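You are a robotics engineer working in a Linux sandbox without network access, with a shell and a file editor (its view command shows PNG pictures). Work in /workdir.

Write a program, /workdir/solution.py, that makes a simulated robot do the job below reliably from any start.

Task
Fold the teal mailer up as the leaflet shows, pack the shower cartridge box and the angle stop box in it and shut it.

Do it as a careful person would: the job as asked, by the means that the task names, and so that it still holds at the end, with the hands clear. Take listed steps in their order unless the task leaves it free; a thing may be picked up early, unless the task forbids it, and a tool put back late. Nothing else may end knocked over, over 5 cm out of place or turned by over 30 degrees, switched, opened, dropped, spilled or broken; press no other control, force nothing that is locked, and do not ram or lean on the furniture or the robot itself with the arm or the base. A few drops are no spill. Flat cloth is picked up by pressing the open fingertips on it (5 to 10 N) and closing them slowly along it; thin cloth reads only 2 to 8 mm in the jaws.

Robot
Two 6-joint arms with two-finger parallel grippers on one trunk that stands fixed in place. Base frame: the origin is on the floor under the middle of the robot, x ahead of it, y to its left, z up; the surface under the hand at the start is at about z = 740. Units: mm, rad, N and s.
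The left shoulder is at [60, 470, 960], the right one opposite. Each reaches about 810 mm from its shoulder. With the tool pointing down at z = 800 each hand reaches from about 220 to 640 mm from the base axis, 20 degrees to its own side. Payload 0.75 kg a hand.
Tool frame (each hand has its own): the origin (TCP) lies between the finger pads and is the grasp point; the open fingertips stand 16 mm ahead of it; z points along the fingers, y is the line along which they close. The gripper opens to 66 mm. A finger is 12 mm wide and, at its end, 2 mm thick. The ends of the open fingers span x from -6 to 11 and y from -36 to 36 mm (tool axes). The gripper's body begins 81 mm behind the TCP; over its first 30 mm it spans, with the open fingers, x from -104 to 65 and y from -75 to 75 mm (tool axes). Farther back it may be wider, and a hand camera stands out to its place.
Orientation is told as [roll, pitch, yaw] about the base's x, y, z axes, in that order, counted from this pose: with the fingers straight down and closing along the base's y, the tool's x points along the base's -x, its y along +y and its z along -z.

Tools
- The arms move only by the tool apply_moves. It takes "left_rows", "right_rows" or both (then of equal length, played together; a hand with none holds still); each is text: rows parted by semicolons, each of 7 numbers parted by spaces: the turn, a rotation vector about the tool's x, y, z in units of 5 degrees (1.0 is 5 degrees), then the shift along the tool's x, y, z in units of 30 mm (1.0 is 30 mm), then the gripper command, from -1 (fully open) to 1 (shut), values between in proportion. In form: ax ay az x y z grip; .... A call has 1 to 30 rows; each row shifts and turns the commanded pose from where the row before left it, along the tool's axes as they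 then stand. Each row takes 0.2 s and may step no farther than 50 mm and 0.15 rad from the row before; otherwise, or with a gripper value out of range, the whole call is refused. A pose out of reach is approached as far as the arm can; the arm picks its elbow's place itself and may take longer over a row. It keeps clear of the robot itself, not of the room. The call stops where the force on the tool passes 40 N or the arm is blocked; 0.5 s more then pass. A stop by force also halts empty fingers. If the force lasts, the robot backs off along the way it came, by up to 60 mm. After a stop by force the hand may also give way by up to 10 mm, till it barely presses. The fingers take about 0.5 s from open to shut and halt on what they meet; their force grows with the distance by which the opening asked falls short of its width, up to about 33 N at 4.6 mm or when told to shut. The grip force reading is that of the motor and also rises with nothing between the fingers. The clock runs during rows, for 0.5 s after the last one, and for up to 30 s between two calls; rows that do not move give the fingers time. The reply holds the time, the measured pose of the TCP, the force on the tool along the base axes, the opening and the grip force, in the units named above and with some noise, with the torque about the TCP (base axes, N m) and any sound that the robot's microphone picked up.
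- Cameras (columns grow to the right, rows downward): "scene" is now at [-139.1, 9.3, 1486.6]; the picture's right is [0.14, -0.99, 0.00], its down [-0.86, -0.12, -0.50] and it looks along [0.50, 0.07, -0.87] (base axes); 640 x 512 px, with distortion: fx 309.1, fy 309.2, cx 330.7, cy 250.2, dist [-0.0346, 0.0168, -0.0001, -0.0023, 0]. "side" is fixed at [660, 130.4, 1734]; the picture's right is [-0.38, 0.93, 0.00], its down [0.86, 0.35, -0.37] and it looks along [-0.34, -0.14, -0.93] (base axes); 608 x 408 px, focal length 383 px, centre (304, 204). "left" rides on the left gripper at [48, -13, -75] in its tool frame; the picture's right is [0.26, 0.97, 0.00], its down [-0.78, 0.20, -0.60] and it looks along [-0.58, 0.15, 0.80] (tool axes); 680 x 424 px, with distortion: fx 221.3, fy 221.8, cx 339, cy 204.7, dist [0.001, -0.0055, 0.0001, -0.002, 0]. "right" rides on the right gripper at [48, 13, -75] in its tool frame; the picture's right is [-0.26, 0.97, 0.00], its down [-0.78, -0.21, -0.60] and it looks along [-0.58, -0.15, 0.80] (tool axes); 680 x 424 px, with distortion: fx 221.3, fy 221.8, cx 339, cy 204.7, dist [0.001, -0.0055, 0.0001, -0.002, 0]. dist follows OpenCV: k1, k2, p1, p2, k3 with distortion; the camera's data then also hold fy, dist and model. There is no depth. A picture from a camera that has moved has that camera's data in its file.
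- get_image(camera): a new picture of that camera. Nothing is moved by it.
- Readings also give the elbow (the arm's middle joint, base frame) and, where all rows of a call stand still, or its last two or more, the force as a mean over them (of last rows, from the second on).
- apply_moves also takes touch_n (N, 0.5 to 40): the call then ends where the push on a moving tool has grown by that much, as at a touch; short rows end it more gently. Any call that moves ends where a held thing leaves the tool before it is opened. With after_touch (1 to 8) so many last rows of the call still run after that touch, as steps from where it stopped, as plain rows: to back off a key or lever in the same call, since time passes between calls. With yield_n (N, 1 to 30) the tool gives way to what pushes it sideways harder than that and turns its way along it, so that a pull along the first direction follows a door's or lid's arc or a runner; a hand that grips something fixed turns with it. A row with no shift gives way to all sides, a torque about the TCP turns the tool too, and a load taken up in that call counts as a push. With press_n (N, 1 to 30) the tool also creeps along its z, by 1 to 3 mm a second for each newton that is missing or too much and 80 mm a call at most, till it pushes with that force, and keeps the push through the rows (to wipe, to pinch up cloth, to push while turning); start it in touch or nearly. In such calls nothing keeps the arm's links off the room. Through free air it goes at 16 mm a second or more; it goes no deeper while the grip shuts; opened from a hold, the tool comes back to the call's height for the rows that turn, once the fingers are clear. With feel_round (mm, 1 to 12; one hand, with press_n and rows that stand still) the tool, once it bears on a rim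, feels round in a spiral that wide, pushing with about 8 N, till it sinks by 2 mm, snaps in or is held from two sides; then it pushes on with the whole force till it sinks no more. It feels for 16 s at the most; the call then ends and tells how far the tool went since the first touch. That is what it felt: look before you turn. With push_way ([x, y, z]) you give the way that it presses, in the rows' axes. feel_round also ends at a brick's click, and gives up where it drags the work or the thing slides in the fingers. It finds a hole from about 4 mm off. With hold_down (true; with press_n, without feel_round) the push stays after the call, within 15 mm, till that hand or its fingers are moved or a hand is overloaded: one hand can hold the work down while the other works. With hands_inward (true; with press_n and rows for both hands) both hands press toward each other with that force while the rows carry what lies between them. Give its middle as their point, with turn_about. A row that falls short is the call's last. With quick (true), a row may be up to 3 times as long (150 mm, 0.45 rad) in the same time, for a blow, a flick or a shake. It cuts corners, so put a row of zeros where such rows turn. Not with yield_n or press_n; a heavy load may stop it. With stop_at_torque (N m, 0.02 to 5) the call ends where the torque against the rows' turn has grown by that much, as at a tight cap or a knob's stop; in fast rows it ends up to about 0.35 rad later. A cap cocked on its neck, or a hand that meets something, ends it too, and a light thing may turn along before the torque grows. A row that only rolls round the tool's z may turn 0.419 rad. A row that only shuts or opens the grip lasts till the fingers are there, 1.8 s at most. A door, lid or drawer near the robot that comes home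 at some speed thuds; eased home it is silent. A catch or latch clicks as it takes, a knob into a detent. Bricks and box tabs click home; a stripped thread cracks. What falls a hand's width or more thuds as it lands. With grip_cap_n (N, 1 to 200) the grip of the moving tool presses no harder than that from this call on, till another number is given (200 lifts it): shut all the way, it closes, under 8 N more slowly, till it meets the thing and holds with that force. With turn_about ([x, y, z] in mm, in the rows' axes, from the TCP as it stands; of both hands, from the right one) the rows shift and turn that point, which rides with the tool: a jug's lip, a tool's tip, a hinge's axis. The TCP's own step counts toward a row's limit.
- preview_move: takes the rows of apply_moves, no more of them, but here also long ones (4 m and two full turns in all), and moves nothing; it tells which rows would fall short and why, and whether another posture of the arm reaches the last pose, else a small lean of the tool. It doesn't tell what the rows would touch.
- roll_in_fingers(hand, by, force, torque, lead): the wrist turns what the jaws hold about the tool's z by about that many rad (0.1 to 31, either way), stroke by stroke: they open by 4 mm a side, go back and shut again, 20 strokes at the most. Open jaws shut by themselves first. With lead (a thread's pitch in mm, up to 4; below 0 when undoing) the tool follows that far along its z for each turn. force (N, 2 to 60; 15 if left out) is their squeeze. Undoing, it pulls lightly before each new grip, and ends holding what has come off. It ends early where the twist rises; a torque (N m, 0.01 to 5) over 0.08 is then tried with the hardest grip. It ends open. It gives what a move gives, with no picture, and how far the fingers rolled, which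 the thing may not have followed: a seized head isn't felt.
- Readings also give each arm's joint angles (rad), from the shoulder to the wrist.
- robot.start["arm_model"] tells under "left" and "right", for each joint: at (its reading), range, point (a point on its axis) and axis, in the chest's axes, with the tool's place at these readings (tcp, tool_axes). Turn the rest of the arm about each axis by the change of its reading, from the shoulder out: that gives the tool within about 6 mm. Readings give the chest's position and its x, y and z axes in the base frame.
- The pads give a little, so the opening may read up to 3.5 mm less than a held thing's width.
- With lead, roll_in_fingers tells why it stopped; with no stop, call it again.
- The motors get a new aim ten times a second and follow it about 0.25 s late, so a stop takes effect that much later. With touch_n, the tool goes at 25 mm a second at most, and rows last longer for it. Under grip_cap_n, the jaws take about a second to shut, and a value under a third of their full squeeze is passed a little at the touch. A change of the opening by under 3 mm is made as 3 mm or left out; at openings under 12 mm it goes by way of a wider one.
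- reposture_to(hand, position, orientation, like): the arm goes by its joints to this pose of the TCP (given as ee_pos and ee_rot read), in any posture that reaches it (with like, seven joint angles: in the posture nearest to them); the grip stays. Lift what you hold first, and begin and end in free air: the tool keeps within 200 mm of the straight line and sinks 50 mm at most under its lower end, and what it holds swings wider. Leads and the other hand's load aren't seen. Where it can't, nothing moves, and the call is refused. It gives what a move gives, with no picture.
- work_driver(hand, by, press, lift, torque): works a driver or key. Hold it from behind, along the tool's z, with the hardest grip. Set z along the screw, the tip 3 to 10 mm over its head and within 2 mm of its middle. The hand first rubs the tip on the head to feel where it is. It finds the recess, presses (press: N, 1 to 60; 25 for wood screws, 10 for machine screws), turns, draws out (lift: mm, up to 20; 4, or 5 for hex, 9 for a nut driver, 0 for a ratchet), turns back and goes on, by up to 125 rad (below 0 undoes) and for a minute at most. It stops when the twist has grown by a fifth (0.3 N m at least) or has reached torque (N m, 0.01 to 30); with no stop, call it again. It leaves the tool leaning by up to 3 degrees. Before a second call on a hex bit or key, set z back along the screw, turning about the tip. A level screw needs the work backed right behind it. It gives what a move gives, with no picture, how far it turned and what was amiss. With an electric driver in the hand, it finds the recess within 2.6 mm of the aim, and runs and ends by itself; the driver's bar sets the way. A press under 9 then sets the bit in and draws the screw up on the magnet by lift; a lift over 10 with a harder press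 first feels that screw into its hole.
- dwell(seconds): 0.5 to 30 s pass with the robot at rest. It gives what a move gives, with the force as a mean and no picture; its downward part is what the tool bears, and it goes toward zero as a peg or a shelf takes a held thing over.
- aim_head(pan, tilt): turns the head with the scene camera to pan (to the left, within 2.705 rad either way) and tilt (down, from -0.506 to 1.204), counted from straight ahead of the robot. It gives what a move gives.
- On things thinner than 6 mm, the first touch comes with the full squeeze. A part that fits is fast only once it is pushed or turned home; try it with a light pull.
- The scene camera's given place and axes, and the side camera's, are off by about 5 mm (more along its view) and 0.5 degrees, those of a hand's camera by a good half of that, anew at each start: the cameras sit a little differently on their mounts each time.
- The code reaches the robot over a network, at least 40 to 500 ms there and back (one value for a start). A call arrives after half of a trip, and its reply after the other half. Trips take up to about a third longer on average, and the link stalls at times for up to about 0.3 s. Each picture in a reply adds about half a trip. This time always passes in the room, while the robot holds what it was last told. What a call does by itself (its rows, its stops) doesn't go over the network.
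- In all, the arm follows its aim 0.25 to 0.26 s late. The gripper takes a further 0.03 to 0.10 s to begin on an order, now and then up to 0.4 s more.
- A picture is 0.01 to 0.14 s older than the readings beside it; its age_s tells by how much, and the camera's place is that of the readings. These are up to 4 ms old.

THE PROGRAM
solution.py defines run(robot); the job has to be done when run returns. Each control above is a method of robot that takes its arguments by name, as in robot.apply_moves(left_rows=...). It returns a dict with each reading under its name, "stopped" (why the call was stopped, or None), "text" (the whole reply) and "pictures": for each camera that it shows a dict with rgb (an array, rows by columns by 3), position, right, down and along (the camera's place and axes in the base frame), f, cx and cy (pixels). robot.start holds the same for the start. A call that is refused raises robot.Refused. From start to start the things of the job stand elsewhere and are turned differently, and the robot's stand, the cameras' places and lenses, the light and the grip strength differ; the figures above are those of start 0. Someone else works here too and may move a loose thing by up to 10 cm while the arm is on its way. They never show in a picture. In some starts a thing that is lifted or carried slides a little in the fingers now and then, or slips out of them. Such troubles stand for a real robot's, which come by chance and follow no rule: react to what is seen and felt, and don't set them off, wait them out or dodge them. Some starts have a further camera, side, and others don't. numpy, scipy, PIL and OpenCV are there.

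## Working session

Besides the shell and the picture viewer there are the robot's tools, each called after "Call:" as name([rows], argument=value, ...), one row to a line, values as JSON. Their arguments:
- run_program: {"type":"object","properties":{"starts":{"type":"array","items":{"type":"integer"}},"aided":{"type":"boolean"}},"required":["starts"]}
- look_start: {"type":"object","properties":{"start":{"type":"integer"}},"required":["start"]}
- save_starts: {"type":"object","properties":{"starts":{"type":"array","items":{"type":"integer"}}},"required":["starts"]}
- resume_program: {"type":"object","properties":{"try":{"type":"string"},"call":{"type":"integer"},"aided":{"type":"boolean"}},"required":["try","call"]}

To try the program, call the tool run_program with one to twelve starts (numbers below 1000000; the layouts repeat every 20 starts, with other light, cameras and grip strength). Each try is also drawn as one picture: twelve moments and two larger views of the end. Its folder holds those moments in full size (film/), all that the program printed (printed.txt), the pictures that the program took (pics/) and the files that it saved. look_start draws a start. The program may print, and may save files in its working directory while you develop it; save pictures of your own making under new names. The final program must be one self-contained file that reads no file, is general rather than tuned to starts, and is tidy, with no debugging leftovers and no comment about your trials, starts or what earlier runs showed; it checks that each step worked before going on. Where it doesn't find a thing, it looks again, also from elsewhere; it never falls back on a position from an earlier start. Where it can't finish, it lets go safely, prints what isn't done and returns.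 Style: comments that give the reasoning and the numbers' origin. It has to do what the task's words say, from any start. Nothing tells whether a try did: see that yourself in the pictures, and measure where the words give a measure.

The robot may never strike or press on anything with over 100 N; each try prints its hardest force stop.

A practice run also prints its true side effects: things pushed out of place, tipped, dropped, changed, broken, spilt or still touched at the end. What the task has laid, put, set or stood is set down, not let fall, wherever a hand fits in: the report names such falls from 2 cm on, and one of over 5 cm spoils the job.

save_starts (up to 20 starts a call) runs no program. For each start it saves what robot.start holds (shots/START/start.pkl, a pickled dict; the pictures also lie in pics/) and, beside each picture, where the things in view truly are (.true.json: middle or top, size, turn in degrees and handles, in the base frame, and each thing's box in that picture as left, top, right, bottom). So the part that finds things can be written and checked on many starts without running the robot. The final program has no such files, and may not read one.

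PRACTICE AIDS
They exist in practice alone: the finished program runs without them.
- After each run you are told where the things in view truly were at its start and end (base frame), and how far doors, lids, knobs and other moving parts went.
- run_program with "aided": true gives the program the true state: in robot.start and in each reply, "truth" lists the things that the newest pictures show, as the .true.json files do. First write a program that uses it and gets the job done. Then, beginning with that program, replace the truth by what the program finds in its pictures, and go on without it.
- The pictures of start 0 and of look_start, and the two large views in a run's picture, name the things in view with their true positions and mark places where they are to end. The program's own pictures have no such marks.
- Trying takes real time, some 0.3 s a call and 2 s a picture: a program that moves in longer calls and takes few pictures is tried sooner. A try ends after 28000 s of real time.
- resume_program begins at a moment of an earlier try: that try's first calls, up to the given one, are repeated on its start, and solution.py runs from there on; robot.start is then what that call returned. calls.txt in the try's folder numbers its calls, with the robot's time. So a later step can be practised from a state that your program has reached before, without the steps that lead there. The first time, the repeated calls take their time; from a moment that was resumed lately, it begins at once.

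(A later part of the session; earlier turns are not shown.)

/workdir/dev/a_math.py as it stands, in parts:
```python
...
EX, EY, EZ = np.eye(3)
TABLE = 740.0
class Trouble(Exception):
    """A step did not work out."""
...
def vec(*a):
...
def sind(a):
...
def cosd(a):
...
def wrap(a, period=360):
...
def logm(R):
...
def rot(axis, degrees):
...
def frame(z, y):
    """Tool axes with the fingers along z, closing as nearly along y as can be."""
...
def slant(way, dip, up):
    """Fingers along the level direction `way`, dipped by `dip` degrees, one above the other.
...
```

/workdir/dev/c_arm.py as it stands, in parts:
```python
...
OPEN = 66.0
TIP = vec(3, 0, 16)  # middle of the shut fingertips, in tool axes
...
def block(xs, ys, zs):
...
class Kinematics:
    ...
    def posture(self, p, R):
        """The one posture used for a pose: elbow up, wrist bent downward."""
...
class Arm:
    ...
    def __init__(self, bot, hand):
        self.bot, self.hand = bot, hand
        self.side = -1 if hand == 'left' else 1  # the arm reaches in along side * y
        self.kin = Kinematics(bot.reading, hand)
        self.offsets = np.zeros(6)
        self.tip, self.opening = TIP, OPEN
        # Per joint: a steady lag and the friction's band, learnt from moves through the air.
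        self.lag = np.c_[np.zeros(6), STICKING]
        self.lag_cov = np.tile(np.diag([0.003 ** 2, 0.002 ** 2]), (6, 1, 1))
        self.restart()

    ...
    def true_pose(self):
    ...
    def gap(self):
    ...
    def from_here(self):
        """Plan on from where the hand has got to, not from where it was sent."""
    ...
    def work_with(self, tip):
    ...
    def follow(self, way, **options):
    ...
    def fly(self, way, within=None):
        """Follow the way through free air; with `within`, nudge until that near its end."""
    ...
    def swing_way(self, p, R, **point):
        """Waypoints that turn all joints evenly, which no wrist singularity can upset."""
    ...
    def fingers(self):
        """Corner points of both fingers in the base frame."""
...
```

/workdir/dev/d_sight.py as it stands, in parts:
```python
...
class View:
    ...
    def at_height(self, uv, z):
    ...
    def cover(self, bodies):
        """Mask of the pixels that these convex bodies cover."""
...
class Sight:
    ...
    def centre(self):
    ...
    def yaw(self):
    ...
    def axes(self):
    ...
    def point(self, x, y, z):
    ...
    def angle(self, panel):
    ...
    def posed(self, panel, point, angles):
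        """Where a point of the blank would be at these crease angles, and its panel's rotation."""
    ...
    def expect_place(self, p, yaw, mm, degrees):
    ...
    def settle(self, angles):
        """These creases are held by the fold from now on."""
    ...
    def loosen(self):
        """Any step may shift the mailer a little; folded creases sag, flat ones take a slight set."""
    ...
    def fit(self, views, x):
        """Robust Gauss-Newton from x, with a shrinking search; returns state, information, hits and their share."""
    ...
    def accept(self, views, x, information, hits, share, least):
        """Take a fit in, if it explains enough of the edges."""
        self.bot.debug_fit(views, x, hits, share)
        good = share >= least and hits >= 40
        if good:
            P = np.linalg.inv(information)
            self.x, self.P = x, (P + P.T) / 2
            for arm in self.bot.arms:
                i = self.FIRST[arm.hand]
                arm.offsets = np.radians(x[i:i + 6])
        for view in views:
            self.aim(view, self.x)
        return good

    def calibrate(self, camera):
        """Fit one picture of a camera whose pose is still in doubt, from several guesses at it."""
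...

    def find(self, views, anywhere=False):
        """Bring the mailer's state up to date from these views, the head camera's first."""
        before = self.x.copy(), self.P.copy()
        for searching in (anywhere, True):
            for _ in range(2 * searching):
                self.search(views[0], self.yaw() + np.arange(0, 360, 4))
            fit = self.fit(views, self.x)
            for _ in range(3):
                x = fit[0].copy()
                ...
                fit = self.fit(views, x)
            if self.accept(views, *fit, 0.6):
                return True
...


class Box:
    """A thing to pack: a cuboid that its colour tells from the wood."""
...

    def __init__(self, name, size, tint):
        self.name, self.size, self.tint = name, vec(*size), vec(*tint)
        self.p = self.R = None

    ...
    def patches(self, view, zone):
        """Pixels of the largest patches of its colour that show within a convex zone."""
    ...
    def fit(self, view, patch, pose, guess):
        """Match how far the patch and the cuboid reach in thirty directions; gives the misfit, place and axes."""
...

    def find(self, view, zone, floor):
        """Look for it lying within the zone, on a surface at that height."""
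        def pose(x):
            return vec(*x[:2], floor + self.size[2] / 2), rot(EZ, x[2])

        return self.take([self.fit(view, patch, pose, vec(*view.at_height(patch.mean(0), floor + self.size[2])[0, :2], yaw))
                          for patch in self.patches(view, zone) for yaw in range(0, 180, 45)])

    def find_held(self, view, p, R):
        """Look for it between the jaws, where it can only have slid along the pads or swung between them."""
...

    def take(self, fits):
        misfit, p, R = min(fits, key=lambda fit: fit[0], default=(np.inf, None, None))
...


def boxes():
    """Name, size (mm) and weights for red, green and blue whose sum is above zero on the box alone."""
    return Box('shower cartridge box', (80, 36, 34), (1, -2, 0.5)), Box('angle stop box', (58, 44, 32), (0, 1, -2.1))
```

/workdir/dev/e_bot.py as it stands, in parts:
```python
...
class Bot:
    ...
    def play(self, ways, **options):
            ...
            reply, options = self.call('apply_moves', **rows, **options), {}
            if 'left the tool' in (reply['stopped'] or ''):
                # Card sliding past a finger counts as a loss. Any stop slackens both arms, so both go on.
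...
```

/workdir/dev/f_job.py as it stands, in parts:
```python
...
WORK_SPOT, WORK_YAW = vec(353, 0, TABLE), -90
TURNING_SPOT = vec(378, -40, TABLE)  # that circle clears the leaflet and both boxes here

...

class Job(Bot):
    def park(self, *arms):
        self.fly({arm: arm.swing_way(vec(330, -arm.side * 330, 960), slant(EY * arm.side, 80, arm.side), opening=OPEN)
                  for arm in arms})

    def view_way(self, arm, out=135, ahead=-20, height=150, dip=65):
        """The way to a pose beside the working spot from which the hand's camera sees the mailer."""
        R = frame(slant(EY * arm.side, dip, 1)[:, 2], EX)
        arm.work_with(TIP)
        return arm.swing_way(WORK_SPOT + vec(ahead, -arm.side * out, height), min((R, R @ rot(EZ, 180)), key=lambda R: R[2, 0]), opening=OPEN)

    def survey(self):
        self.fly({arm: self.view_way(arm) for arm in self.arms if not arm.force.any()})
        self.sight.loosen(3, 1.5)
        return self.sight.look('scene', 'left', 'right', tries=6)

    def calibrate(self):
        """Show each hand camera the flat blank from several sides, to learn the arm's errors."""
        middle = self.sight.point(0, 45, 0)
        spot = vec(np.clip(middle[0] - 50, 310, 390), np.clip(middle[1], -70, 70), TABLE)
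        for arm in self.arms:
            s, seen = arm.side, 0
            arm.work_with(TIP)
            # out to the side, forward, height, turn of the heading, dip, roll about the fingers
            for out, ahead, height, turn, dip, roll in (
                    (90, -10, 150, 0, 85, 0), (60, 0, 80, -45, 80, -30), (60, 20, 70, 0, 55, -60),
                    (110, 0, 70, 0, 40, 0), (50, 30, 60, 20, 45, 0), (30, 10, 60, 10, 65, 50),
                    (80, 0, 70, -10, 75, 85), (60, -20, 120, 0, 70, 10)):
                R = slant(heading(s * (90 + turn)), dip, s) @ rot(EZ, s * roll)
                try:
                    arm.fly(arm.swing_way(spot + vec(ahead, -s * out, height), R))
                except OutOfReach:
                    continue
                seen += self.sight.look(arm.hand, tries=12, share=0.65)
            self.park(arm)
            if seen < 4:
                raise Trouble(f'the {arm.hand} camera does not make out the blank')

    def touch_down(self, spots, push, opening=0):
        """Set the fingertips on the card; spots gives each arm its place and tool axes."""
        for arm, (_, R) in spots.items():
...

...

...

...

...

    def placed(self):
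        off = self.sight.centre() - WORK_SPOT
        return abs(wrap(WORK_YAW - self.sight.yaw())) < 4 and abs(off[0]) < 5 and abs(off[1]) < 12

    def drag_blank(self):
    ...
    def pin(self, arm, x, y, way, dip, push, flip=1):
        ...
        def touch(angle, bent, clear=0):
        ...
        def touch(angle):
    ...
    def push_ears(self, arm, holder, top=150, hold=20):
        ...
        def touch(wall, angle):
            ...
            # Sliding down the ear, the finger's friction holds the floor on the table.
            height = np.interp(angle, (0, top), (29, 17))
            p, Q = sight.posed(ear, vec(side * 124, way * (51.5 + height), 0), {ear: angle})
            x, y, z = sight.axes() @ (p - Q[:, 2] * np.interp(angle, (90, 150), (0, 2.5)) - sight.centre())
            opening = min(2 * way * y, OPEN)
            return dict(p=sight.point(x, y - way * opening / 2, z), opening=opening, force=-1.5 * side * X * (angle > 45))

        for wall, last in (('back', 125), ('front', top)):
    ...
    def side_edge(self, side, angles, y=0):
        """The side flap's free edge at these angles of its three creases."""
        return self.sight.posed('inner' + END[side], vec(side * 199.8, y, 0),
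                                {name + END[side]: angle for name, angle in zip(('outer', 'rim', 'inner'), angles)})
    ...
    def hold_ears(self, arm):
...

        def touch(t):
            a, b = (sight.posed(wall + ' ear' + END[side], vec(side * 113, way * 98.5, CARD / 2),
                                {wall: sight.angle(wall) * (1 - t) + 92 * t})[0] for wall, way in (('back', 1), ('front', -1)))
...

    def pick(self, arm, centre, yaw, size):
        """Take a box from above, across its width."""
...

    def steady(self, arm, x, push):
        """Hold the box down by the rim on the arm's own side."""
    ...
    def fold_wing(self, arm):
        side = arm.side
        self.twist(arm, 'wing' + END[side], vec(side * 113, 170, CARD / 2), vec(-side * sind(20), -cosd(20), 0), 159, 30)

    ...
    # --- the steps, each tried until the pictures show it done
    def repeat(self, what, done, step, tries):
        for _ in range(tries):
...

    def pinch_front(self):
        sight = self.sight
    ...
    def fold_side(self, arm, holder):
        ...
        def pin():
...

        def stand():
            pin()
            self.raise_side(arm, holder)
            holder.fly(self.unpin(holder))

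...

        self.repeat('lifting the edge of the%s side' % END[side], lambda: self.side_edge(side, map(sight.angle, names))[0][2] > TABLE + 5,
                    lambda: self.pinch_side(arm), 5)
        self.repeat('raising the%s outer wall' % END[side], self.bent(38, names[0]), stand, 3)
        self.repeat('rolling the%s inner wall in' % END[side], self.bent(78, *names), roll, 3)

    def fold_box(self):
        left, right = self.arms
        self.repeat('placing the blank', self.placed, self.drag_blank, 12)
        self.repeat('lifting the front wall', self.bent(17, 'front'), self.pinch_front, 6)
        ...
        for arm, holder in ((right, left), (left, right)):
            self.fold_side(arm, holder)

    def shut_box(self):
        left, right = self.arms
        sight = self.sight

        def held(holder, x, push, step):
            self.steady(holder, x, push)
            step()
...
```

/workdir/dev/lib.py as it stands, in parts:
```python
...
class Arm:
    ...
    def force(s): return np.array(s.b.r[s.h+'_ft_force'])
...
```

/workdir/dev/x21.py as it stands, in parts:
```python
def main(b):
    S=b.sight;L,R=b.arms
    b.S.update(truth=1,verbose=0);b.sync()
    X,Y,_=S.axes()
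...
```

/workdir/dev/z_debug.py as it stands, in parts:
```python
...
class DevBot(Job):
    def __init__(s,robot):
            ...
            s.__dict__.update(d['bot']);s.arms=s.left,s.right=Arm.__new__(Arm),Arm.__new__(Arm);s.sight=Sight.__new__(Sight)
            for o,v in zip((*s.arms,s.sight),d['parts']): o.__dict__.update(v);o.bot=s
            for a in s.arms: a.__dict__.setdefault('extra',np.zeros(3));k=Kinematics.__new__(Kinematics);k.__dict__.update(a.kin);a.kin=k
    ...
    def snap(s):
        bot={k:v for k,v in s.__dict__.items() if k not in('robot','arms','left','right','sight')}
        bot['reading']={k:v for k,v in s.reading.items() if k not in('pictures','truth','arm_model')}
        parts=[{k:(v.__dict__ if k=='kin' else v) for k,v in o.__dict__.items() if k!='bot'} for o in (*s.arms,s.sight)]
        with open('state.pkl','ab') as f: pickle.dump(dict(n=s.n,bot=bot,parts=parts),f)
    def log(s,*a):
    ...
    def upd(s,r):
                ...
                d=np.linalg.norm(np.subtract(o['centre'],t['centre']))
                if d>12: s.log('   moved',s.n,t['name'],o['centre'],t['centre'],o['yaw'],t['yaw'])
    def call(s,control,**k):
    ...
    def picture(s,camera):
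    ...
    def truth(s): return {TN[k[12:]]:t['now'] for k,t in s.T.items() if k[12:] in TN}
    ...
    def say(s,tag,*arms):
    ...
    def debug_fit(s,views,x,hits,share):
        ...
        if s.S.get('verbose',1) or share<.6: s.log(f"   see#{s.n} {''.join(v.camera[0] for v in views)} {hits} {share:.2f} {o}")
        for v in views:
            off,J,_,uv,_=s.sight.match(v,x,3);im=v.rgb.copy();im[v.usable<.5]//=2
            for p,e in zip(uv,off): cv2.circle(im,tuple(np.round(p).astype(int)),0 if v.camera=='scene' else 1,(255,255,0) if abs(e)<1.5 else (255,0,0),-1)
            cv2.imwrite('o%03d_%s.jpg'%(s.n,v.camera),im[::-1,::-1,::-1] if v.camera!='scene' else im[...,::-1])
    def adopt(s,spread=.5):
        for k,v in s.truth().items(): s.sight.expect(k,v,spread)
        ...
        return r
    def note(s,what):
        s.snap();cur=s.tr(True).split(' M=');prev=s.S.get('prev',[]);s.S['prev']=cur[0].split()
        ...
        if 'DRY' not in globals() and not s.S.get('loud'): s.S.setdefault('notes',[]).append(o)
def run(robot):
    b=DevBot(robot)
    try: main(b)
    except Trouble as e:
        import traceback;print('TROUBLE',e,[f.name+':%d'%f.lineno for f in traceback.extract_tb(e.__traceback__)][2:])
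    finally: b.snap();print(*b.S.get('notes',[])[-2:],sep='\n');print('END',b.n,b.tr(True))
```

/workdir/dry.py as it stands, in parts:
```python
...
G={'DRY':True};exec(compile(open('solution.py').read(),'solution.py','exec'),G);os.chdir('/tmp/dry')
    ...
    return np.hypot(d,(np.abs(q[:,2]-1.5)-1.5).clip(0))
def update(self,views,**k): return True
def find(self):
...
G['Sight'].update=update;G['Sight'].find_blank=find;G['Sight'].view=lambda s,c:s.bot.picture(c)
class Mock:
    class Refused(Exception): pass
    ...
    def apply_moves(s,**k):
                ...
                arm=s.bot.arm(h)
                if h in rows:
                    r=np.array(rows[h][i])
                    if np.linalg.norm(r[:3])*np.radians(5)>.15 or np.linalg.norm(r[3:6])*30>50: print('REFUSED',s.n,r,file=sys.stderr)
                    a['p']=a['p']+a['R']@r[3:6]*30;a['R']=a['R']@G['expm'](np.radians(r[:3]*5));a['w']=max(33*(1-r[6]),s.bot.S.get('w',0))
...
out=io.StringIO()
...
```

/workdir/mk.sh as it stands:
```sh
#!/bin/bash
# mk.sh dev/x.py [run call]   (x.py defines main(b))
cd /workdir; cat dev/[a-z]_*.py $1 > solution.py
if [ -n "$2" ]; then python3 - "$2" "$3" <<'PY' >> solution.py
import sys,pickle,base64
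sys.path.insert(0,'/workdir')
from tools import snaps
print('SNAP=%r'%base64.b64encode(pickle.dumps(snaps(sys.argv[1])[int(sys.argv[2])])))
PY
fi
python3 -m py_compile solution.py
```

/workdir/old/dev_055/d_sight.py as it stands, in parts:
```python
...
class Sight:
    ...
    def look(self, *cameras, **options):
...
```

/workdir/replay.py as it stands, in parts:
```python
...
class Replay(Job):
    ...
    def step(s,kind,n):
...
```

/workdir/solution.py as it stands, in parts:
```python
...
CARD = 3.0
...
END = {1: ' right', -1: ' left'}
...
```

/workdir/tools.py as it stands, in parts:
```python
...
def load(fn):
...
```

```bash
cd /workdir && python3 - <<'E'
s=open('dev/d_sight.py').read()
s=s.replace('''    def find(self, view, zone, floor):
        """Look for it lying within the zone, on a surface at that height."""
        def pose(x):
            return vec(*x[:2], floor + self.size[2] / 2), rot(EZ, x[2])

        return self.take([self.fit(view, patch, pose, vec(*view.at_height(patch.mean(0), floor + self.size[2])[0, :2], yaw))
                          for patch in self.patches(view, zone) for yaw in range(0, 180, 45)])
''','''    def find(self, view):
        """Look for it lying on the table. The head camera places it within 30 mm, a hand's within 2."""
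        def pose(x):
            return vec(*x[:2], TABLE + self.size[2] / 2), rot(EZ, x[2])

        return self.take([self.fit(view, patch, pose, vec(*view.at_height(patch.mean(0), TABLE + self.size[2])[0, :2], yaw))
                          for patch in self.patches(view, WORKTOP) for yaw in range(0, 180, 45)])
''')
s=s.replace('''    def take(self, fits):''','''    def lies_within(self, views, space):
        """Whether two cameras or more see it, and none sees it stick out of this convex space."""
        middle = space.mean(0)
        inside = [view.cover([space])[patch[:, 1], patch[:, 0]].mean()
                  for view in views for patch in self.patches(view, middle + (space - middle) * vec(1.6, 1.6, 3))[:1]]
        self.inside = inside  # DEV
        return len(inside) > 1 and min(inside) > 0.95

    def take(self, fits):''')
s=s.replace('''class Box:''','''WORKTOP = block((180, 680), (-520, 520), (TABLE, TABLE + 35))


class Box:''')
s=s.replace("def __init__(self, name, size, tint):\n        self.name, self.size, self.tint = name, vec(*size), vec(*tint)",
"def __init__(self, name, size, tint):\n        \"\"\"tint: weights for red, green and blue whose sum is above zero on this box alone.\"\"\"\n        self.name, self.size, self.tint = name, vec(*size), vec(*tint)")
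s=s[:s.index('\n\ndef boxes():')]
s=s.replace("def find(self, views, anywhere=False):","def find(self, views, least, anywhere=False):").replace("self.accept(views, *fit, 0.6)","self.accept(views, *fit, least)")
s=s.replace("self.bot.debug_fit(views, x, hits, share)","self.bot.debug_fit(views, x, hits, share)  # DEV")
open('dev/d_sight.py','w').write(s)

s=open('dev/c_arm.py').read()
s=s.replace("self.tip, self.opening = TIP, OPEN\n","self.tip, self.opening, self.load = TIP, OPEN, None\n")
open('dev/c_arm.py','w').write(s)

s=open('dev/e_bot.py').read()
s=s.replace("if 'left the tool' in (reply['stopped'] or ''):","if 'left the tool' in (reply['stopped'] or '') and not any(arm.load for arm in ways):")
open('dev/e_bot.py','w').write(s)

s=open('dev/f_job.py').read()
def sub(a,b,new):
    global s
    i=s.index(a);j=s.index(b,i) if b else len(s)
    s=s[:i]+new+s[j:]
def rep(a,b):
    global s
    assert s.count(a)==1,(a,s.count(a))
    s=s.replace(a,b)
sub('class Job(Bot):','    def calibrate(self):','''class Job(Bot):
    def __init__(self, robot):
        super().__init__(robot)
        self.boxes = Box('shower cartridge box', (80, 36, 34), (1, -2, 0.5)), Box('angle stop box', (58, 44, 32), (0, 1, -2.1))
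        self.views, self.attempt = [], 0

    # --- looking
    def park(self, *arms):
        """Out of the head camera's way."""
        for arm in arms:
            arm.work_with(TIP)
        self.fly({arm: arm.swing_way(vec(330, -arm.side * 400, 960), slant(EY * arm.side, 80, arm.side), opening=OPEN)
                  for arm in arms})

    def view_way(self, arm, out, ahead, height, dip):
        """The way to a pose beside the working spot from which the hand's camera sees the mailer."""
        R = frame(slant(EY * arm.side, dip, 1)[:, 2], EX)
        arm.work_with(TIP)
        return arm.swing_way(WORK_SPOT + vec(ahead, -arm.side * out, height), min((R, R @ rot(EZ, 180)), key=lambda R: R[2, 0]), opening=OPEN)

    def survey(self):
        """Look the mailer over with all three cameras; if they do not make it out, again from elsewhere."""
        self.sight.loosen()
        for pose, least in (((135, -20, 150, 65), 0.6), ((200, 0, 130, 50), 0.55), ((170, 20, 210, 70), 0.45)):
            ways = {arm: self.view_way(arm, *pose) for arm in self.arms if not arm.force.any()}
            self.fly(ways)
            self.views = [self.sight.view(camera) for camera in ('scene', 'left', 'right')]
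            if self.sight.find(self.views, least):
                return
        raise Trouble('the cameras do not make out the mailer')

    def find_blank(self):
        self.park(*self.arms)
        for pan, tilt in ((0, 0.9), (0.4, 1.05), (-0.4, 1.05), (0, 1.05)):
            if self.sight.find([self.sight.view('scene')], 0.6, anywhere=True):
                return
            self.call('aim_head', pan=pan, tilt=tilt)
        raise Trouble('the flat mailer is not to be seen')

    def locate(self, box, arm):
        """Find a box with the head camera, or else with the hand's from above its side of the table."""
        self.park(arm)
        if box.find(self.sight.view('scene')):
            return
        for x, y in ((340, 320), (480, 320), (380, 150)):
            p = vec(x, -arm.side * y, TABLE + 220)
            arm.fly(arm.swing_way(p, self.upright(arm, p, EY)))
            if box.find(self.sight.view(arm.hand)):
                return
        raise Trouble(f'the {box.name} is not to be seen')

''')
rep("seen += self.sight.look(arm.hand, tries=12, share=0.65)","seen += self.sight.calibrate(arm.hand)")
rep("""    def placed(self):
        off = self.sight.centre() - WORK_SPOT
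        return abs(wrap(WORK_YAW - self.sight.yaw())) < 4 and abs(off[0]) < 5 and abs(off[1]) < 12
""","""    def placed(self, slack):
        off = np.r_[(self.sight.centre() - WORK_SPOT)[:2], wrap(WORK_YAW - self.sight.yaw())]
        return (np.abs(off) < vec(5, 12, 4) * (1 + slack)).all()
""")
rep("""            height = np.interp(angle, (0, top), (29, 17))
            p, Q = sight.posed(ear, vec(side * 124, way * (51.5 + height), 0), {ear: angle})
""","""            # Pushed any higher, the ear would pull its wall past upright and jam on the floor.
            height, reach = np.interp(angle, (0, top), (20, 14)), np.interp(angle, (40, 110), (127, 124))
            lean = np.interp(angle, (0, 20, 110, top), (0, 7, 7, 0))
            p, Q = sight.posed(ear, vec(side * reach, way * (51.5 + height), 0), {ear: angle, wall: min(sight.angle(wall) + lean, 88)})
""")
rep("opening=opening, force=-1.5 * side * X * (angle > 45))","opening=opening,\n                        force=Q[:, 2] * np.interp(angle, (0, 20, 90, 120), (0, 1.5, 1.5, 0)) - side * X * np.interp(angle, (90, 120), (0, 1.5)))")
rep("vec(side * 199.8, y, 0)","vec(side * 199.5, y, 0)")
sub("        def touch(t):\n            a, b = (sight.posed(wall + ' ear'","    def pick(self","""        def corners(upright):
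            a, b = (sight.posed(wall + ' ear' + END[side], vec(side * 113, way * 98.5, CARD / 2), {wall: 92} if upright else {})[0]
                    for wall, way in (('back', 1), ('front', -1)))
            return np.r_[(a + b) / 2, (a - b) @ Y]

        start, end = corners(False), corners(True)
        # There the fingers' middles lie 19 mm farther apart than their pads. They close by 4 mm more
        # than the ears' corners come together, for what they slip.
        wide = min(start[3] - 19, OPEN)
        start[3], end[3] = wide, wide - (start[3] - end[3]) - 4
        arm.fly(arm.swing_way(start[:3] + 50 * EZ, R, opening=wide))
        arm.fly([dict(p=start[:3] + 6 * EZ)], within=1.5)
        arm.follow([dict(p=start[:3], force=-11 * EZ, n=4)])
        self.say('on ears', arm)
        for state in np.linspace(start, end, 5)[1:]:
            arm.follow([dict(p=state[:3], opening=state[3], n=2)])
            self.say('ears held', arm)

""")
sub("    def pick(self","    def steady(self",'''    # --- the two boxes
    def upright(self, arm, p, closing, lean=0):
        """Tool axes for fingers that point down and close along `closing`, the wrist leaning forward by `lean`."""
        def awkward(R):
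            roll = abs(arm.kin.posture(p, R)[5])
            return roll + 20 * (roll > 2.9) + R[0, 0] * lean / 3  # the bulky part goes to the side with room

        R = frame(rot(EY, lean) @ -EZ, closing)
        return min((R, R @ rot(EZ, 180)), key=awkward)

    def waiting_spot(self, arm):
        return vec(WAITING_X, -arm.side * WAITING_Y, TABLE)

    def pick(self, box, arm):
        """Take a box across its width and bring it, low over the table, to its waiting spot."""
        sight, wide, aimed = self.sight, min(box.size[1] + 20, OPEN), None
        arm.work_with(TIP)
        for _ in range(6):
            walled = sight.fast and (np.abs(sight.axes() @ (box.p - sight.centre()))[:2] < (150, 110)).all()
            # The hand leans away from the robot's deck, the leaflet or the open lid.
            lean = -18 if walled else np.interp(box.p[0], (240, 320, 500, 580), (18, 0, 0, -18))
            R = self.upright(arm, box.p, box.R[:, 1], lean)
            p = box.p + R[:, 2] * (box.size[2] / 2 - 13 - abs(R[2, 1]) * wide / 3)
            if aimed and np.linalg.norm(p - aimed[0]) < 5 and abs(R[:, 0] @ aimed[1][:, 1]) < 0.1 and R[:, 1] @ aimed[1][:, 1] > 0:
                break
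            aimed = p, R
            arm.fly(arm.swing_way(p - R[:, 2] * 100, R, opening=wide) if np.linalg.norm(logm(R.T @ arm.R)) > 0.5 or np.linalg.norm(arm.p - p) > 110
                    else [dict(R=R, opening=wide)])
            arm.fly([dict(p=p - R[:, 2] * 45)], within=1.5)
            if not box.find(sight.view(arm.hand)):
                raise Trouble(f'the {box.name} is not where it was')
            self.say_box('seen', box)  # DEV
        else:
            raise Trouble(f'the {box.name} is not made out clearly')
        arm.fly([dict(p=p - R[:, 2] * 25, R=R), dict(p=p, step=9)])
        self.S['w'] = box.size[1]  # DEV
        arm.follow([dict(opening=0, n=12)], grip_cap_n=9)
        self.say('gripped', arm)
        arm.load = box
        # The pads have lined the box up with themselves and drawn it to their middle.
        tcp, R = arm.true_pose()
        box.R = frame(box.R[:, 2] - R[:, 1] * (R[:, 1] @ box.R[:, 2]), R[:, 1])
        box.p = box.p + R[:, 1] * (R[:, 1] @ (tcp - box.p))
        self.note_grip(arm)
        lift = 70 if walled else 18
        self.carry(arm, [dict(p=arm.p + lift * EZ, step=8)])
        spot = self.waiting_spot(arm) + (box.size[2] / 2 + 18) * EZ
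        self.carry(arm, [dict(p=np.r_[spot[:2], arm.p[2]], R=frame(-EZ, R[:, 1]), step=14), dict(p=spot, step=14)])

    def note_grip(self, arm):
        """From now on the arm steers the box's middle."""
        tcp, R = arm.true_pose()
        arm.work_with((arm.load.p - tcp) @ R)
        arm.load.in_hand = R.T @ arm.load.R

    def carry(self, arm, way, within=None):
        self.check_grip(arm)
        arm.fly(way, within)
        self.check_grip(arm)
        self.say('carried', arm)

    def check_grip(self, arm):
        if abs(arm.gap() - arm.load.size[1]) > 6:
            raise Trouble(f'the {arm.load.name} is not in the fingers')

    def look_in_hand(self, arm):
        """See whether the box has slid in the fingers."""
        box, (tcp, R) = arm.load, arm.true_pose()
        box.p, box.R = tcp + R @ arm.tip, R @ box.in_hand
        if box.find_held(self.sight.view(arm.hand), tcp, R):
            self.note_grip(arm)
        self.say_box('in hand', box)  # DEV

    def landing(self, arm, spot):
        """Where the held box's middle must go to touch down and then settle flat on this spot."""
        box = arm.load
        R = arm.R @ box.in_hand
        corners = box.corners(np.zeros(3), R)
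        foot = corners[corners[:, 2].argmin()]
        axis = np.cross(R[:, 2], EZ) + 1e-9
        settled = rot(axis, np.degrees(np.arcsin(min(np.linalg.norm(axis), 1)))) @ foot
        return spot + settled * vec(1, 1, 0) - foot

    def set_down(self, arm, spot):
        box = arm.load
        self.look_in_hand(arm)
        p = self.landing(arm, spot)
        self.carry(arm, [dict(p=p + 9 * EZ, step=6)], within=1.5)
        self.carry(arm, [dict(p=p + 0.5 * EZ, step=2)])
        arm.load = None
        self.S['w'] = 0  # DEV
        arm.work_with(TIP)
        arm.follow([dict(opening=box.size[1] + 8, n=4)])
        self.say('let go', arm)
        back = -arm.R[:, 2]
        arm.fly([dict(p=arm.p + 25 * back, step=5), dict(p=arm.p + 25 * back + 70 * EZ)])

    def put_aside(self, box, arm):
        self.pick(box, arm)
        self.carry(arm, arm.swing_way(arm.p, self.upright(arm, arm.p, EY)))
        self.set_down(arm, self.waiting_spot(arm))

    def make_room(self, box, arm):
        """Hands reach in low from the sides, so each box waits on a spot that they do not pass."""
        self.locate(box, arm)
        self.repeat(f'putting the {box.name} aside', lambda slack: np.linalg.norm((box.p - self.waiting_spot(arm))[:2]) < 35 + 15 * slack,
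                    lambda: self.put_aside(box, arm), 4, look=lambda: self.locate(box, arm))

    def put_in(self, box, arm, x, closing):
        """Set a box down inside, x from the middle, the fingers closing along that axis of the mailer."""
        sight, side = self.sight, arm.side
        self.locate(box, arm)
        self.pick(box, arm)
        X, Y, _ = sight.axes()
        # The hand leans away from the upright lid and turns its bulky part away from it.
        R = frame(rot(X, 18) @ -EZ, sight.axes()[closing])
        R = max((R, R @ rot(EZ, 180)), key=lambda R: R[:, 0] @ (Y + side * X))
        self.carry(arm, arm.swing_way(arm.p, frame(-EZ, R[:, 1])))
        self.carry(arm, [dict(p=sight.point(side * 185, -10, box.size[2] / 2 + 26), R=R, step=14)], within=2)
        self.look_in_hand(arm)
        spot = sight.point(x, 2, CARD)
        p = self.landing(arm, spot)
        # In one go over the wall, which is 54 mm high, and down again.
        self.carry(arm, [dict(p=np.r_[arm.p[:2], p[2] + 61], step=14), dict(p=p + 61 * EZ, step=14), dict(n=2), dict(p=p + 18 * EZ, step=10)])
        self.set_down(arm, spot)
        arm.fly([dict(p=sight.point(side * 190, -10, 130))])

    def packed(self, box):
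        # The space that leaves room for the wings, the tuck flap and the lid.
        return box.lies_within(self.views, self.sight.centre() + block((-78, 78), (-44, 48), (CARD, 46)) @ self.sight.axes())

    # --- the lid
''')
rep("vec(-side * sind(20), -cosd(20), 0), 159, 30)","vec(-side * sind(20), -cosd(20), 0), 159 + 3 * self.attempt, 30)")
sub("    def repeat(self","    def pinch_front(self",'''    def let_go(self):
        """Take all force off, put down what is held, and back both hands out the way they point."""
        for arm in self.arms:
            try:
                if arm.load and abs(arm.gap() - arm.load.size[1]) < 6:
                    self.carry(arm, [dict(p=np.r_[arm.p[:2], TABLE + 90]), dict(p=self.waiting_spot(arm) + 90 * EZ), dict(p=self.waiting_spot(arm) + 45 * EZ)])
                    self.set_down(arm, self.waiting_spot(arm))
            except Trouble as trouble:
                print(trouble)
            arm.load = None
            arm.work_with(TIP)
            arm.from_here()
            arm.follow([dict(force=0 * EZ, opening=arm.gap(), n=2), dict(opening=min(arm.gap() + 12, OPEN), n=3)])
            if arm.p[2] < TABLE + 145:
                clear = arm.p - 45 * arm.R[:, 2]
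                arm.follow([dict(p=clear, step=10), dict(p=np.r_[clear[:2], max(clear[2], TABLE + 150)])])

    def repeat(self, what, done, step, tries, look=None):
        """done(slack) tells whether the step is done; after the last try a little less will do."""
        for self.attempt in range(tries):
            if done(0):
                return
            try:
                step()
            except Trouble as trouble:
                print(f'{what}: {trouble}')
                self.let_go()
            (look or self.survey)()
            self.note(what)  # DEV
        if not done(1):
            raise Trouble(what + ' did not work')

    def bent(self, least, *panels):
        return lambda slack: all(self.sight.angle(panel) >= least - 4 * slack for panel in panels)

''')
rep("""        def stand():
            pin()
""","""        def stand():
            self.make_room(self.boxes[side > 0], arm)
            pin()
""")
rep("lambda: self.side_edge(side, map(sight.angle, names))[0][2] > TABLE + 5,","lambda slack: self.side_edge(side, map(sight.angle, names))[0][2] > TABLE + 4 - 2 * slack,")
rep("""self.bent(78, *names), roll, 3)
""","""self.bent(78, *names), roll, 3)
        sight.settle({name + END[side]: 89.5 for name in ('outer', 'rim', 'inner', 'front ear', 'back ear')})
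""")
rep("""            self.fold_side(arm, holder)

""","""            self.fold_side(arm, holder)
        self.sight.settle({'front': 89.5, 'back': 89.5})

    def pack(self):
        for box, arm, x, closing in zip(self.boxes, self.arms, (-29, 46), (1, 0)):
            self.repeat(f'packing the {box.name}', lambda slack: self.packed(box), lambda: self.put_in(box, arm, x, closing), 5)

""")
rep("""        self.repeat('placing the blank',""","""        self.find_blank()
        self.calibrate()
        for box, arm in zip(self.boxes, self.arms):
            self.make_room(box, arm)
        self.survey()
        self.repeat('placing the blank',""")
rep("""TURNING_SPOT = vec""","""WAITING_X, WAITING_Y = 470, 335
TURNING_SPOT = vec""")
open('dev/f_job.py','w').write(s)

s=open('dev/z_debug.py').read()
i=s.index("    def adopt(");j=s.index("    def note(")
s=s[:i]+'''    def say_box(s,tag,b):
        t=s.T.get(b.name)
        if t: s.log(f"   {tag}#{s.n} {b.name[:6]} fit {b.misfit:.2f} d{b.p-t['centre']} yaw {wrap(np.degrees(np.arctan2(b.R[1,0],b.R[0,0]))-t['yaw'],180):.1f} tilt {np.degrees(np.arccos(min(1,abs(b.R[2,2])))):.0f}/{t['tilt']}")
    def packed(s,b):
        r=super().packed(b);t=s.T.get(b.name)
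        if t: s.log('   packed',r,np.round(getattr(b,'inside',0),2),s.sight.axes()@(t['centre']-vec(*s.T['teal mailer']['centre'][:2],TABLE)),'yaw %.0f'%wrap(t['yaw']-s.sight.yaw(),180),'tilt',t['tilt'])
        return r
'''+s[j:]
s=s.replace("if d>12: s.log('   moved'","if d>12 and not any(a.load and a.load.name==t['name'] for a in getattr(s,'arms',())): s.log('   moved'")
s=s.replace("not in('robot','arms','left','right','sight')}","not in('robot','arms','left','right','sight','views','boxes')}\n        bot['boxes']=[b.__dict__ for b in s.boxes]")
s=s.replace("(v.__dict__ if k=='kin' else v)","(v.__dict__ if k=='kin' else None if k=='load' else v)")
s=s.replace("            for o,v in zip((*s.arms,s.sight),d['parts'])","            s.views=[];bs=s.boxes;s.boxes=[Box.__new__(Box) for _ in bs]\n            for o,v in zip(s.boxes,bs): o.__dict__.update(v)\n            for o,v in zip((*s.arms,s.sight),d['parts'])")
s=s.replace("""            cv2.imwrite('o%03d_%s.jpg'%(s.n,v.camera)""","""            if share<.75: cv2.imwrite('o%03d_%s.jpg'%(s.n,v.camera)""")
s=s.replace("""        for v in views:
            off,J""","""        for v in views if share<.75 else ():
            off,J""")
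s=s.replace("def run(robot):\n    b=DevBot(robot)","def run(robot):\n    b=DevBot(robot)\n    global print\n    out=print\n    def print(*a,**k):\n        if 'DRY' not in globals():\n            with open('log.txt','a') as f: out('>>',*a,file=f)\n        out(*a,**k)")
open('dev/z_debug.py','w').write(s)
open('dev/x22.py','w').write('''def main(b):
    b.fold_box();b.pack();b.shut_box();b.park(*b.arms)
''')
s=open('dry.py').read()
i=s.index("def update(self");j=s.index("class Mock:")
s=s[:i]+'''def find(self,views,least,anywhere=False):
    if anywhere: m=self.bot.T['teal mailer'];self.expect_place(m['centre'],m['yaw'],1,1)
    return True
def bfind(self,view):
    self.misfit=0
    if self.p is None: t=truth(sn)[self.name];self.p,self.R=np.array(t['centre']),G['rot'](G['EZ'],t['yaw'])
    return True
G['Sight'].find=find;G['Sight'].view=lambda s,c:s.bot.picture(c);G['Sight'].calibrate=lambda s,c:True
G['Box'].find=bfind;G['Box'].find_held=lambda *a:True;G['Box'].lies_within=lambda s,v,sp:np.linalg.norm(s.p-sp.mean(0))<70
_sd=G['Job'].set_down
def sd(s,arm,spot):
    b=arm.load;_sd(s,arm,spot);b.p=spot+b.size[2]/2*G['EZ'];b.R=G['frame'](G['EZ'],arm.R[:,1])
G['Job'].set_down=sd
LOW=np.full((80,120),200.)
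def stamp(p,R,w):
    F=[(G['FINGER']+G['EY']*w/2)*G['vec'](1,k,1) for k in(1,-1)]
    for b in F+G['BODY']:
        c=p+b@R.T
        if c[:,2].min()<790:
            c=(c[:,None,None]+(c[None,:,None]-c[:,None,None])*np.linspace(0,1,14)[:,None]).reshape(-1,3)
            np.minimum.at(LOW,((c[:,0]/10).astype(int).clip(0,79),(c[:,1]/10+60).astype(int).clip(0,119)),c[:,2]-740)
'''+s[j:]
s=s.replace("                if h in rows:\n                    c,r=C[h]","                if h in rows:\n                    if '-m' in sys.argv and not any(f.name in('pick','put_in','put_aside') for f in traceback.extract_stack()): stamp(p,R,a['w'])\n                    c,r=C[h]")
s+="if '-m' in sys.argv: np.save('/tmp/low%d.npy'%sn,LOW)\n"
open('dry.py','w').write(s)
E
./mk.sh dev/x22.py && time python3 dry.py 5 -m 2>&1 | cut -c1-220 | tail -60
```

```text
   ** CLOSE 133 ['<lambda>:1650', 'start_back:1105'] {'left finger in flight back': 11}
   ** CLOSE 134 ['<lambda>:1650', 'start_back:1106'] {'right finger in flight front': 10}
   ** CLOSE 205 ['pinch_side:1610', 'pinch:1055'] {'right front ear right': 7}
   ** CLOSE 206 ['pinch_side:1610', 'pinch:1063'] {'right front ear right': 8}
   ** CLOSE 252 ['roll:1632', 'roll_side:1301'] {'right inner right': 9}
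   ** CLOSE 253 ['roll_side:1303', 'lift_off:969'] {'right inner right': 9, 'right finger in flight outer right': 5, 'right finger in flight rim right': 6, 'right finger in flight inner right': 6}
   ** CLOSE 266 ['pinch_side:1610', 'pinch:1055'] {'left front ear left': 8}
   ** CLOSE 267 ['pinch_side:1610', 'pinch:1063'] {'left front ear left': 9}
   ** CLOSE 277 ['pin:1010', 'touch_down:966'] {'right outer right': 11, 'right rim right': 9, 'right inner right': 11}
   ** CLOSE 281 ['raise_side:1245', 'sweep:1072'] {'right rim right': 10}
   ** CLOSE 282 ['raise_side:1245', 'sweep:1072'] {'right rim right': 10}
   ** CLOSE 283 ['raise_side:1245', 'sweep:1072'] {'right rim right': 10}
   ** CLOSE 285 ['raise_side:1248', 'sweep:1072'] {'right rim right': 10}
   ** CLOSE 287 ['repeat:1590', 'stand:1625'] {'right finger in flight rim right': 11, 'right finger in flight inner right': 10}
   ** CLOSE 294 ['pin:1010', 'touch_down:966'] {'right outer right': 11, 'right rim right': 9, 'right inner right': 11}
   ** CLOSE 297 ['roll_side:1278', 'sweep:1072'] {'right rim right': 10}
   ** CLOSE 298 ['roll_side:1278', 'sweep:1072'] {'right outer right': 11, 'right rim right': 10}
   ** CLOSE 299 ['roll:1632', 'roll_side:1282'] {'right finger in flight rim right': 11, 'right finger in flight inner right': 10}
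   ** CLOSE 312 ['roll:1632', 'roll_side:1301'] {'left inner left': 9}
   ** CLOSE 313 ['roll_side:1303', 'lift_off:969'] {'left inner left': 9, 'left finger in flight outer left': 5, 'left finger in flight rim left': 6, 'left finger in flight inner left': 6}
   ** CLOSE 333 ['set_down:1424', 'carry:1393'] {'left finger in flight front': 8}
   ** CLOSE 335 ['put_in:1460', 'set_down:1431'] {'left finger in flight front': 7}
   ** CLOSE 359 ['put_in:1460', 'set_down:1431'] {'right finger in flight inner right': 11}
   ** CLOSE 374 ['fold_wing:1505', 'twist:1494'] {'right tuck': -5}
   ** CLOSE 376 ['fold_wing:1505', 'twist:1497'] {'right tuck': -5}
   ** CLOSE 384 ['steady:1471', 'touch_down:964'] {'right finger in flight wing right': 10}
   ** CLOSE 385 ['steady:1471', 'touch_down:965'] {'right finger in flight wing right': 10}
   ** CLOSE 392 ['fold_wing:1505', 'twist:1494'] {'left tuck': -5}
   ** CLOSE 394 ['fold_wing:1505', 'twist:1497'] {'left tuck': -5}
   ** CLOSE 427 ['push_lid:1678', 'push_lid:1529'] {'left tuck': 5}
   ** CLOSE 428 ['push_lid:1678', 'push_lid:1529'] {'left tuck': 6}
   ** CLOSE 429 ['push_lid:1678', 'push_lid:1529'] {'left tuck': -12}
   ** CLOSE 431 ['push_lid:1678', 'push_lid:1534'] {'left tuck': -10}
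   ** CLOSE 432 ['push_lid:1678', 'push_lid:1535'] {'left finger in flight tuck': 5}
   ** CLOSE 449 ['tuck_in:1673', 'steer_tuck:1558'] {'left tuck': 5}
   ** CLOSE 451 ['tuck_in:1673', 'steer_tuck:1563'] {'left finger in flight lid': 8}
dry ok ['END 475 M=(402 -22 741 y-88 t0)']
real	0m16.728s
user	0m16.638s
sys	0m0.116s
```

```bash
cd /workdir && cat > dryall.sh <<'E'
#!/bin/bash
cd /workdir; printf '%s\n' "$@" | OMP_NUM_THREADS=1 xargs -P 2 -I{} sh -c 'python3 dry.py {} -m > /tmp/dry_{}.txt 2>&1'
for r in "$@"; do echo "--- $r"; grep -E "deck|leaflet|hands|table|wrist|dry ok|Error|REFUSED|line" /tmp/dry_$r.txt | cut -c1-200; done
E
chmod +x dryall.sh; sed -i "s|print('dry ok',\[l for l in out.getvalue().split('\\\\n') if l.startswith(('TROUBLE','END'))\])|print('dry ok',[l[:150] for l in out.getvalue().split('\\\\n') if l.startswith(('TROUBLE','END')) or 'cannot' in l or 'whip' in l or 'clearly' in l])|" dry.py; grep -n "dry ok" dry.py; ./dryall.sh $(seq 0 19); python3 - <<'E'
import numpy as np
L=np.min([np.load(f'/tmp/low{s}.npy') for s in range(20)],0)
print('   '+''.join('%4d'%y for y in range(440,-460,-20) if abs(y)>170))
for i in range(64,20,-2): print('%3d'%(i*10)+''.join('%4s'%('.' if (v:=L[i:i+2,j:j+2].min())>48 else int(v)) for j in range(104,14,-2) if abs(j-60)>17))
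E
```

```text
100:    print('dry ok',[l[:150] for l in out.getvalue().split('\n') if l.startswith(('TROUBLE','END')) or 'cannot' in l or 'whip' in l or 'clearly' in l])
--- 0
dry ok ['END 487 M=(404 -1 741 y-122 t0)']
--- 1
dry ok ['END 495 M=(416 -28 741 y-24 t0)']
--- 2
dry ok ['END 485 M=(402 60 741 y-75 t0)']
--- 3
dry ok ['END 496 M=(358 -99 741 y19 t0)']
--- 4
dry ok ['END 494 M=(424 -47 741 y-151 t0)']
--- 5
dry ok ['END 475 M=(402 -22 741 y-88 t0)']
--- 6
dry ok ['END 485 M=(391 -81 741 y-11 t0)']
--- 7
dry ok ['END 515 M=(490 40 741 y88 t0)']
--- 8
dry ok ['END 455 M=(367 -35 741 y-109 t0)']
--- 9
dry ok ['END 497 M=(375 -78 741 y18 t0)']
--- 10
   ** CLOSE 28 ['put_aside:1434', 'pick:1370'] {'left leaflet': 9}
dry ok ['END 480 M=(417 -20 741 y-149 t0)']
--- 11
dry ok ['END 485 M=(326 -75 741 y-74 t0)']
--- 12
dry ok ['END 495 M=(430 -68 741 y-148 t0)']
--- 13
   ** CLOSE 47 ['put_aside:1434', 'pick:1370'] {'right leaflet': 8}
dry ok ['END 506 M=(390 57 741 y153 t0)']
--- 14
dry ok ['END 506 M=(356 101 741 y138 t0)']
--- 15
   ** CLOSE 73 ['drag_blank:1007', 'drag:982'] {'right leaflet': 5}
   ** CLOSE 74 ['drag_blank:1007', 'drag:982'] {'right leaflet': 5}
   ** CLOSE 75 ['drag:985', 'lift_off:969'] {'right leaflet': 5}
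dry ok ['END 495 M=(433 12 741 y174 t0)']
--- 16
dry ok ['END 512 M=(424 -81 741 y118 t0)']
--- 17
dry ok ['END 498 M=(425 -11 741 y143 t0)']
--- 18
dry ok ['END 491 M=(443 106 741 y144 t0)']
--- 19
dry ok ['END 494 M=(430 -120 741 y-19 t0)']
    440 420 400 380 360 340 320 300 280 260 240 220 200 180-180-200-220-240-260-280-300-320-340-360-380-400-420-440
640   .   .   .   .   .   .   .   .   .   .   .   .   .   .   .   .   .   .   .   .   .   .   .   .   .   .   .   .
620   .   .   .   .   .   .   .   .   .   .   .   .   .   .   .   .   .   .   .   .   .   .   .   .   .   .   .   .
600   .   .   .   .   .   .   .   .   .   .   .   .   .   .   .   .   .   .   .   .   .   .   .   .   .   .   .   .
580   .   .   .   .   .   .   .   .   .   .   .   .   .   .   .   .   .   .   .   .   .   .   .   .   .   .   .   .
560   .   .   .   .   .   .   .   .   .   .   .   .   .   .  47  47  47  47   .   .   .   .   .   .   .   .   .   .
540   .   .   .   .   .   .   .   .   .   .   .   .   .   .  33  33  31  36  31  40  44   .   .   .   .   .   .   .
520   .   .   .   .   .   .   .   .   .   .   .  47  47   .   2  15  25  25  25  28  34   .   .   .   .   .   .   .
500   .   .   .   .   .   .   .   .   .   .   .  47   .  41  -1   2  15  25  25  28  33  47   .   .   .   .   .   .
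480   .   .   .   .   .   .   .   .   .   .  47  47  47  34  -1  -1   2  19  32  47  47  47  47   .   .   .   .   .
460   .   .   .   .   .   .   .   .  47   .  47  36  19   2  -1  -1  -1   9  24  41  47  47  47   .   .   .   .   .
440   .   .   .   .   .   .   .   .  47   .  36  31  15  -1  -1  -1  -1   3  20  36  47  47  47   .   .   .   .   .
420   .   .   .   .   .   .   .  38  21  15  15  15  11  -1   3  -1  -1  -1  15  15  21  38  47   .   .   .   .   .
400   .   .   .   .   .   .   .  35  21  15  15  15  11  -1  -1  -1  -1  -1  11  15  21  35  46   .   .   .   .   .
380   .   .   .   .   .  31   .  35  21  15  15  15  11  -1  -1  -1  -1  -1  10  15  21  35  47  31   .   .   .   .
360   .   .   .   .   .  28  17  14  14  11   7   4   4  -1  -1  -1  -1   0   7  11  14  14  17  28   .   .   .   .
340   .   .   .   .   .  28  17  14  14  10   6   2   0  -1  -1  -1  -1   0   6  10  14  14  17  28   .   .   .   .
320   .   .   .   .   .  28  16  14  14  10   6   2   0  -1  -1  -1  -1   0   6  10  14  14  16  28   .   .   .   .
300   .   .   .   .   .  31  19  14  14  11   9   7   0   0  -1  -1   0   0   9  11  14  14  19  31   .   .   .   .
280   .   .   .   .   .   .   .  35  21  15  15  10   9  14  -1  -1   0   7  15  15  21  35   .   .   .   .   .   .
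260   .   .   .   .   .   .   .   .   .   .  36  29  23  16  -1  -1   0  15  34   .  47   .   .   .   .   .   .   .
240   .   .   .   .   .   .   .   .   .   .  43  32  32  34   0   0  11  26  43   .  47   .   .   .   .   .   .   .
220   .   .   .   .   .   .   .   .   .   .   .   .   .   .   0  12  27  39   .   .   .   .   .   .   .   .   .   .
```

```bash
cd /workdir && sed -i "s/^WAITING_X, WAITING_Y = 470, 335/WAITING_SPOTS = {'left': vec(495, 335, TABLE), 'right': vec(495, -375, TABLE)}/" dev/f_job.py && python3 - <<'E'
s=open('dev/f_job.py').read()
s=s.replace("""    def waiting_spot(self, arm):
        return vec(WAITING_X, -arm.side * WAITING_Y, TABLE)

""","").replace("self.waiting_spot(arm)","WAITING_SPOTS[arm.hand]")
open('dev/f_job.py','w').write(s)
open('/tmp/xt.py','w').write('''def main(b):
    seen=set();say=b.say
    def s2(tag,*a):
        say(tag,*a)
        if tag[:4] not in seen: seen.add(tag[:4]);raise Trouble('test '+tag)
    b.say=s2
    rp=b.repeat
    b.repeat=lambda w,d,s,t,look=None: rp(w,d,s,t+9,look)
    b.fold_box();b.pack();b.shut_box();b.park(*b.arms)
''')
E
./mk.sh /tmp/xt.py && python3 dry.py 5 2>&1 | grep -v CLOSE | cut -c1-600; ./mk.sh dev/x22.py && ./dryall.sh 0 4 7 16
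```

```text
                      ~~~~~~~~~~~^^^^^^^^^^^^^^^^^^^^^^^^^^^^^^^^^^^
AttributeError: Can't get local object 'main.<locals>.s2'

During handling of the above exception, another exception occurred:

Traceback (most recent call last):
  File "/workdir/dry.py", line 99, in <module>
    with contextlib.redirect_stdout(out if '-v' not in sys.argv else sys.stdout): G['run'](Mock())
                                                                                  ~~~~~~~~^^^^^^^^
  File "solution.py", line 1780, in run
    finally: b.snap();print(*b.S.get('notes',[])[-2:],sep='\n');print('END',b.n,b.tr(True))
             ~~~~~~^^
  File "solution.py", line 1710, in snap
    with open('state.pkl','ab') as f: pickle.dump(dict(n=s.n,bot=bot,parts=parts),f)
                                      ~~~~~~~~~~~^^^^^^^^^^^^^^^^^^^^^^^^^^^^^^^^^^^
AttributeError: Can't get local object 'main.<locals>.s2'

--- 0
dry ok ['END 487 M=(404 -1 741 y-122 t0)']
--- 4
dry ok ['END 494 M=(424 -47 741 y-151 t0)']
--- 7
dry ok ['END 515 M=(490 40 741 y88 t0)']
--- 16
dry ok ['END 512 M=(424 -81 741 y118 t0)']
```

```bash
cd /workdir && cat > /tmp/xt.py <<'E'
def main(b):
    seen=set();say=DevBot.say
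    def s2(s,tag,*a):
        say(s,tag,*a)
        if tag[:4] not in seen: seen.add(tag[:4]);raise Trouble('test '+tag)
    DevBot.say=s2
    rp=DevBot.repeat
    DevBot.repeat=lambda x,w,d,s,t,look=None: rp(x,w,d,s,t+9,look)
    b.fold_box();b.pack();b.shut_box();b.park(*b.arms)
E
./mk.sh /tmp/xt.py && python3 dry.py 5 2>&1 | grep -v CLOSE | cut -c1-600; ./mk.sh dev/x22.py
```

```text
dry ok ['END 921 M=(402 -22 741 y-88 t0)']
```

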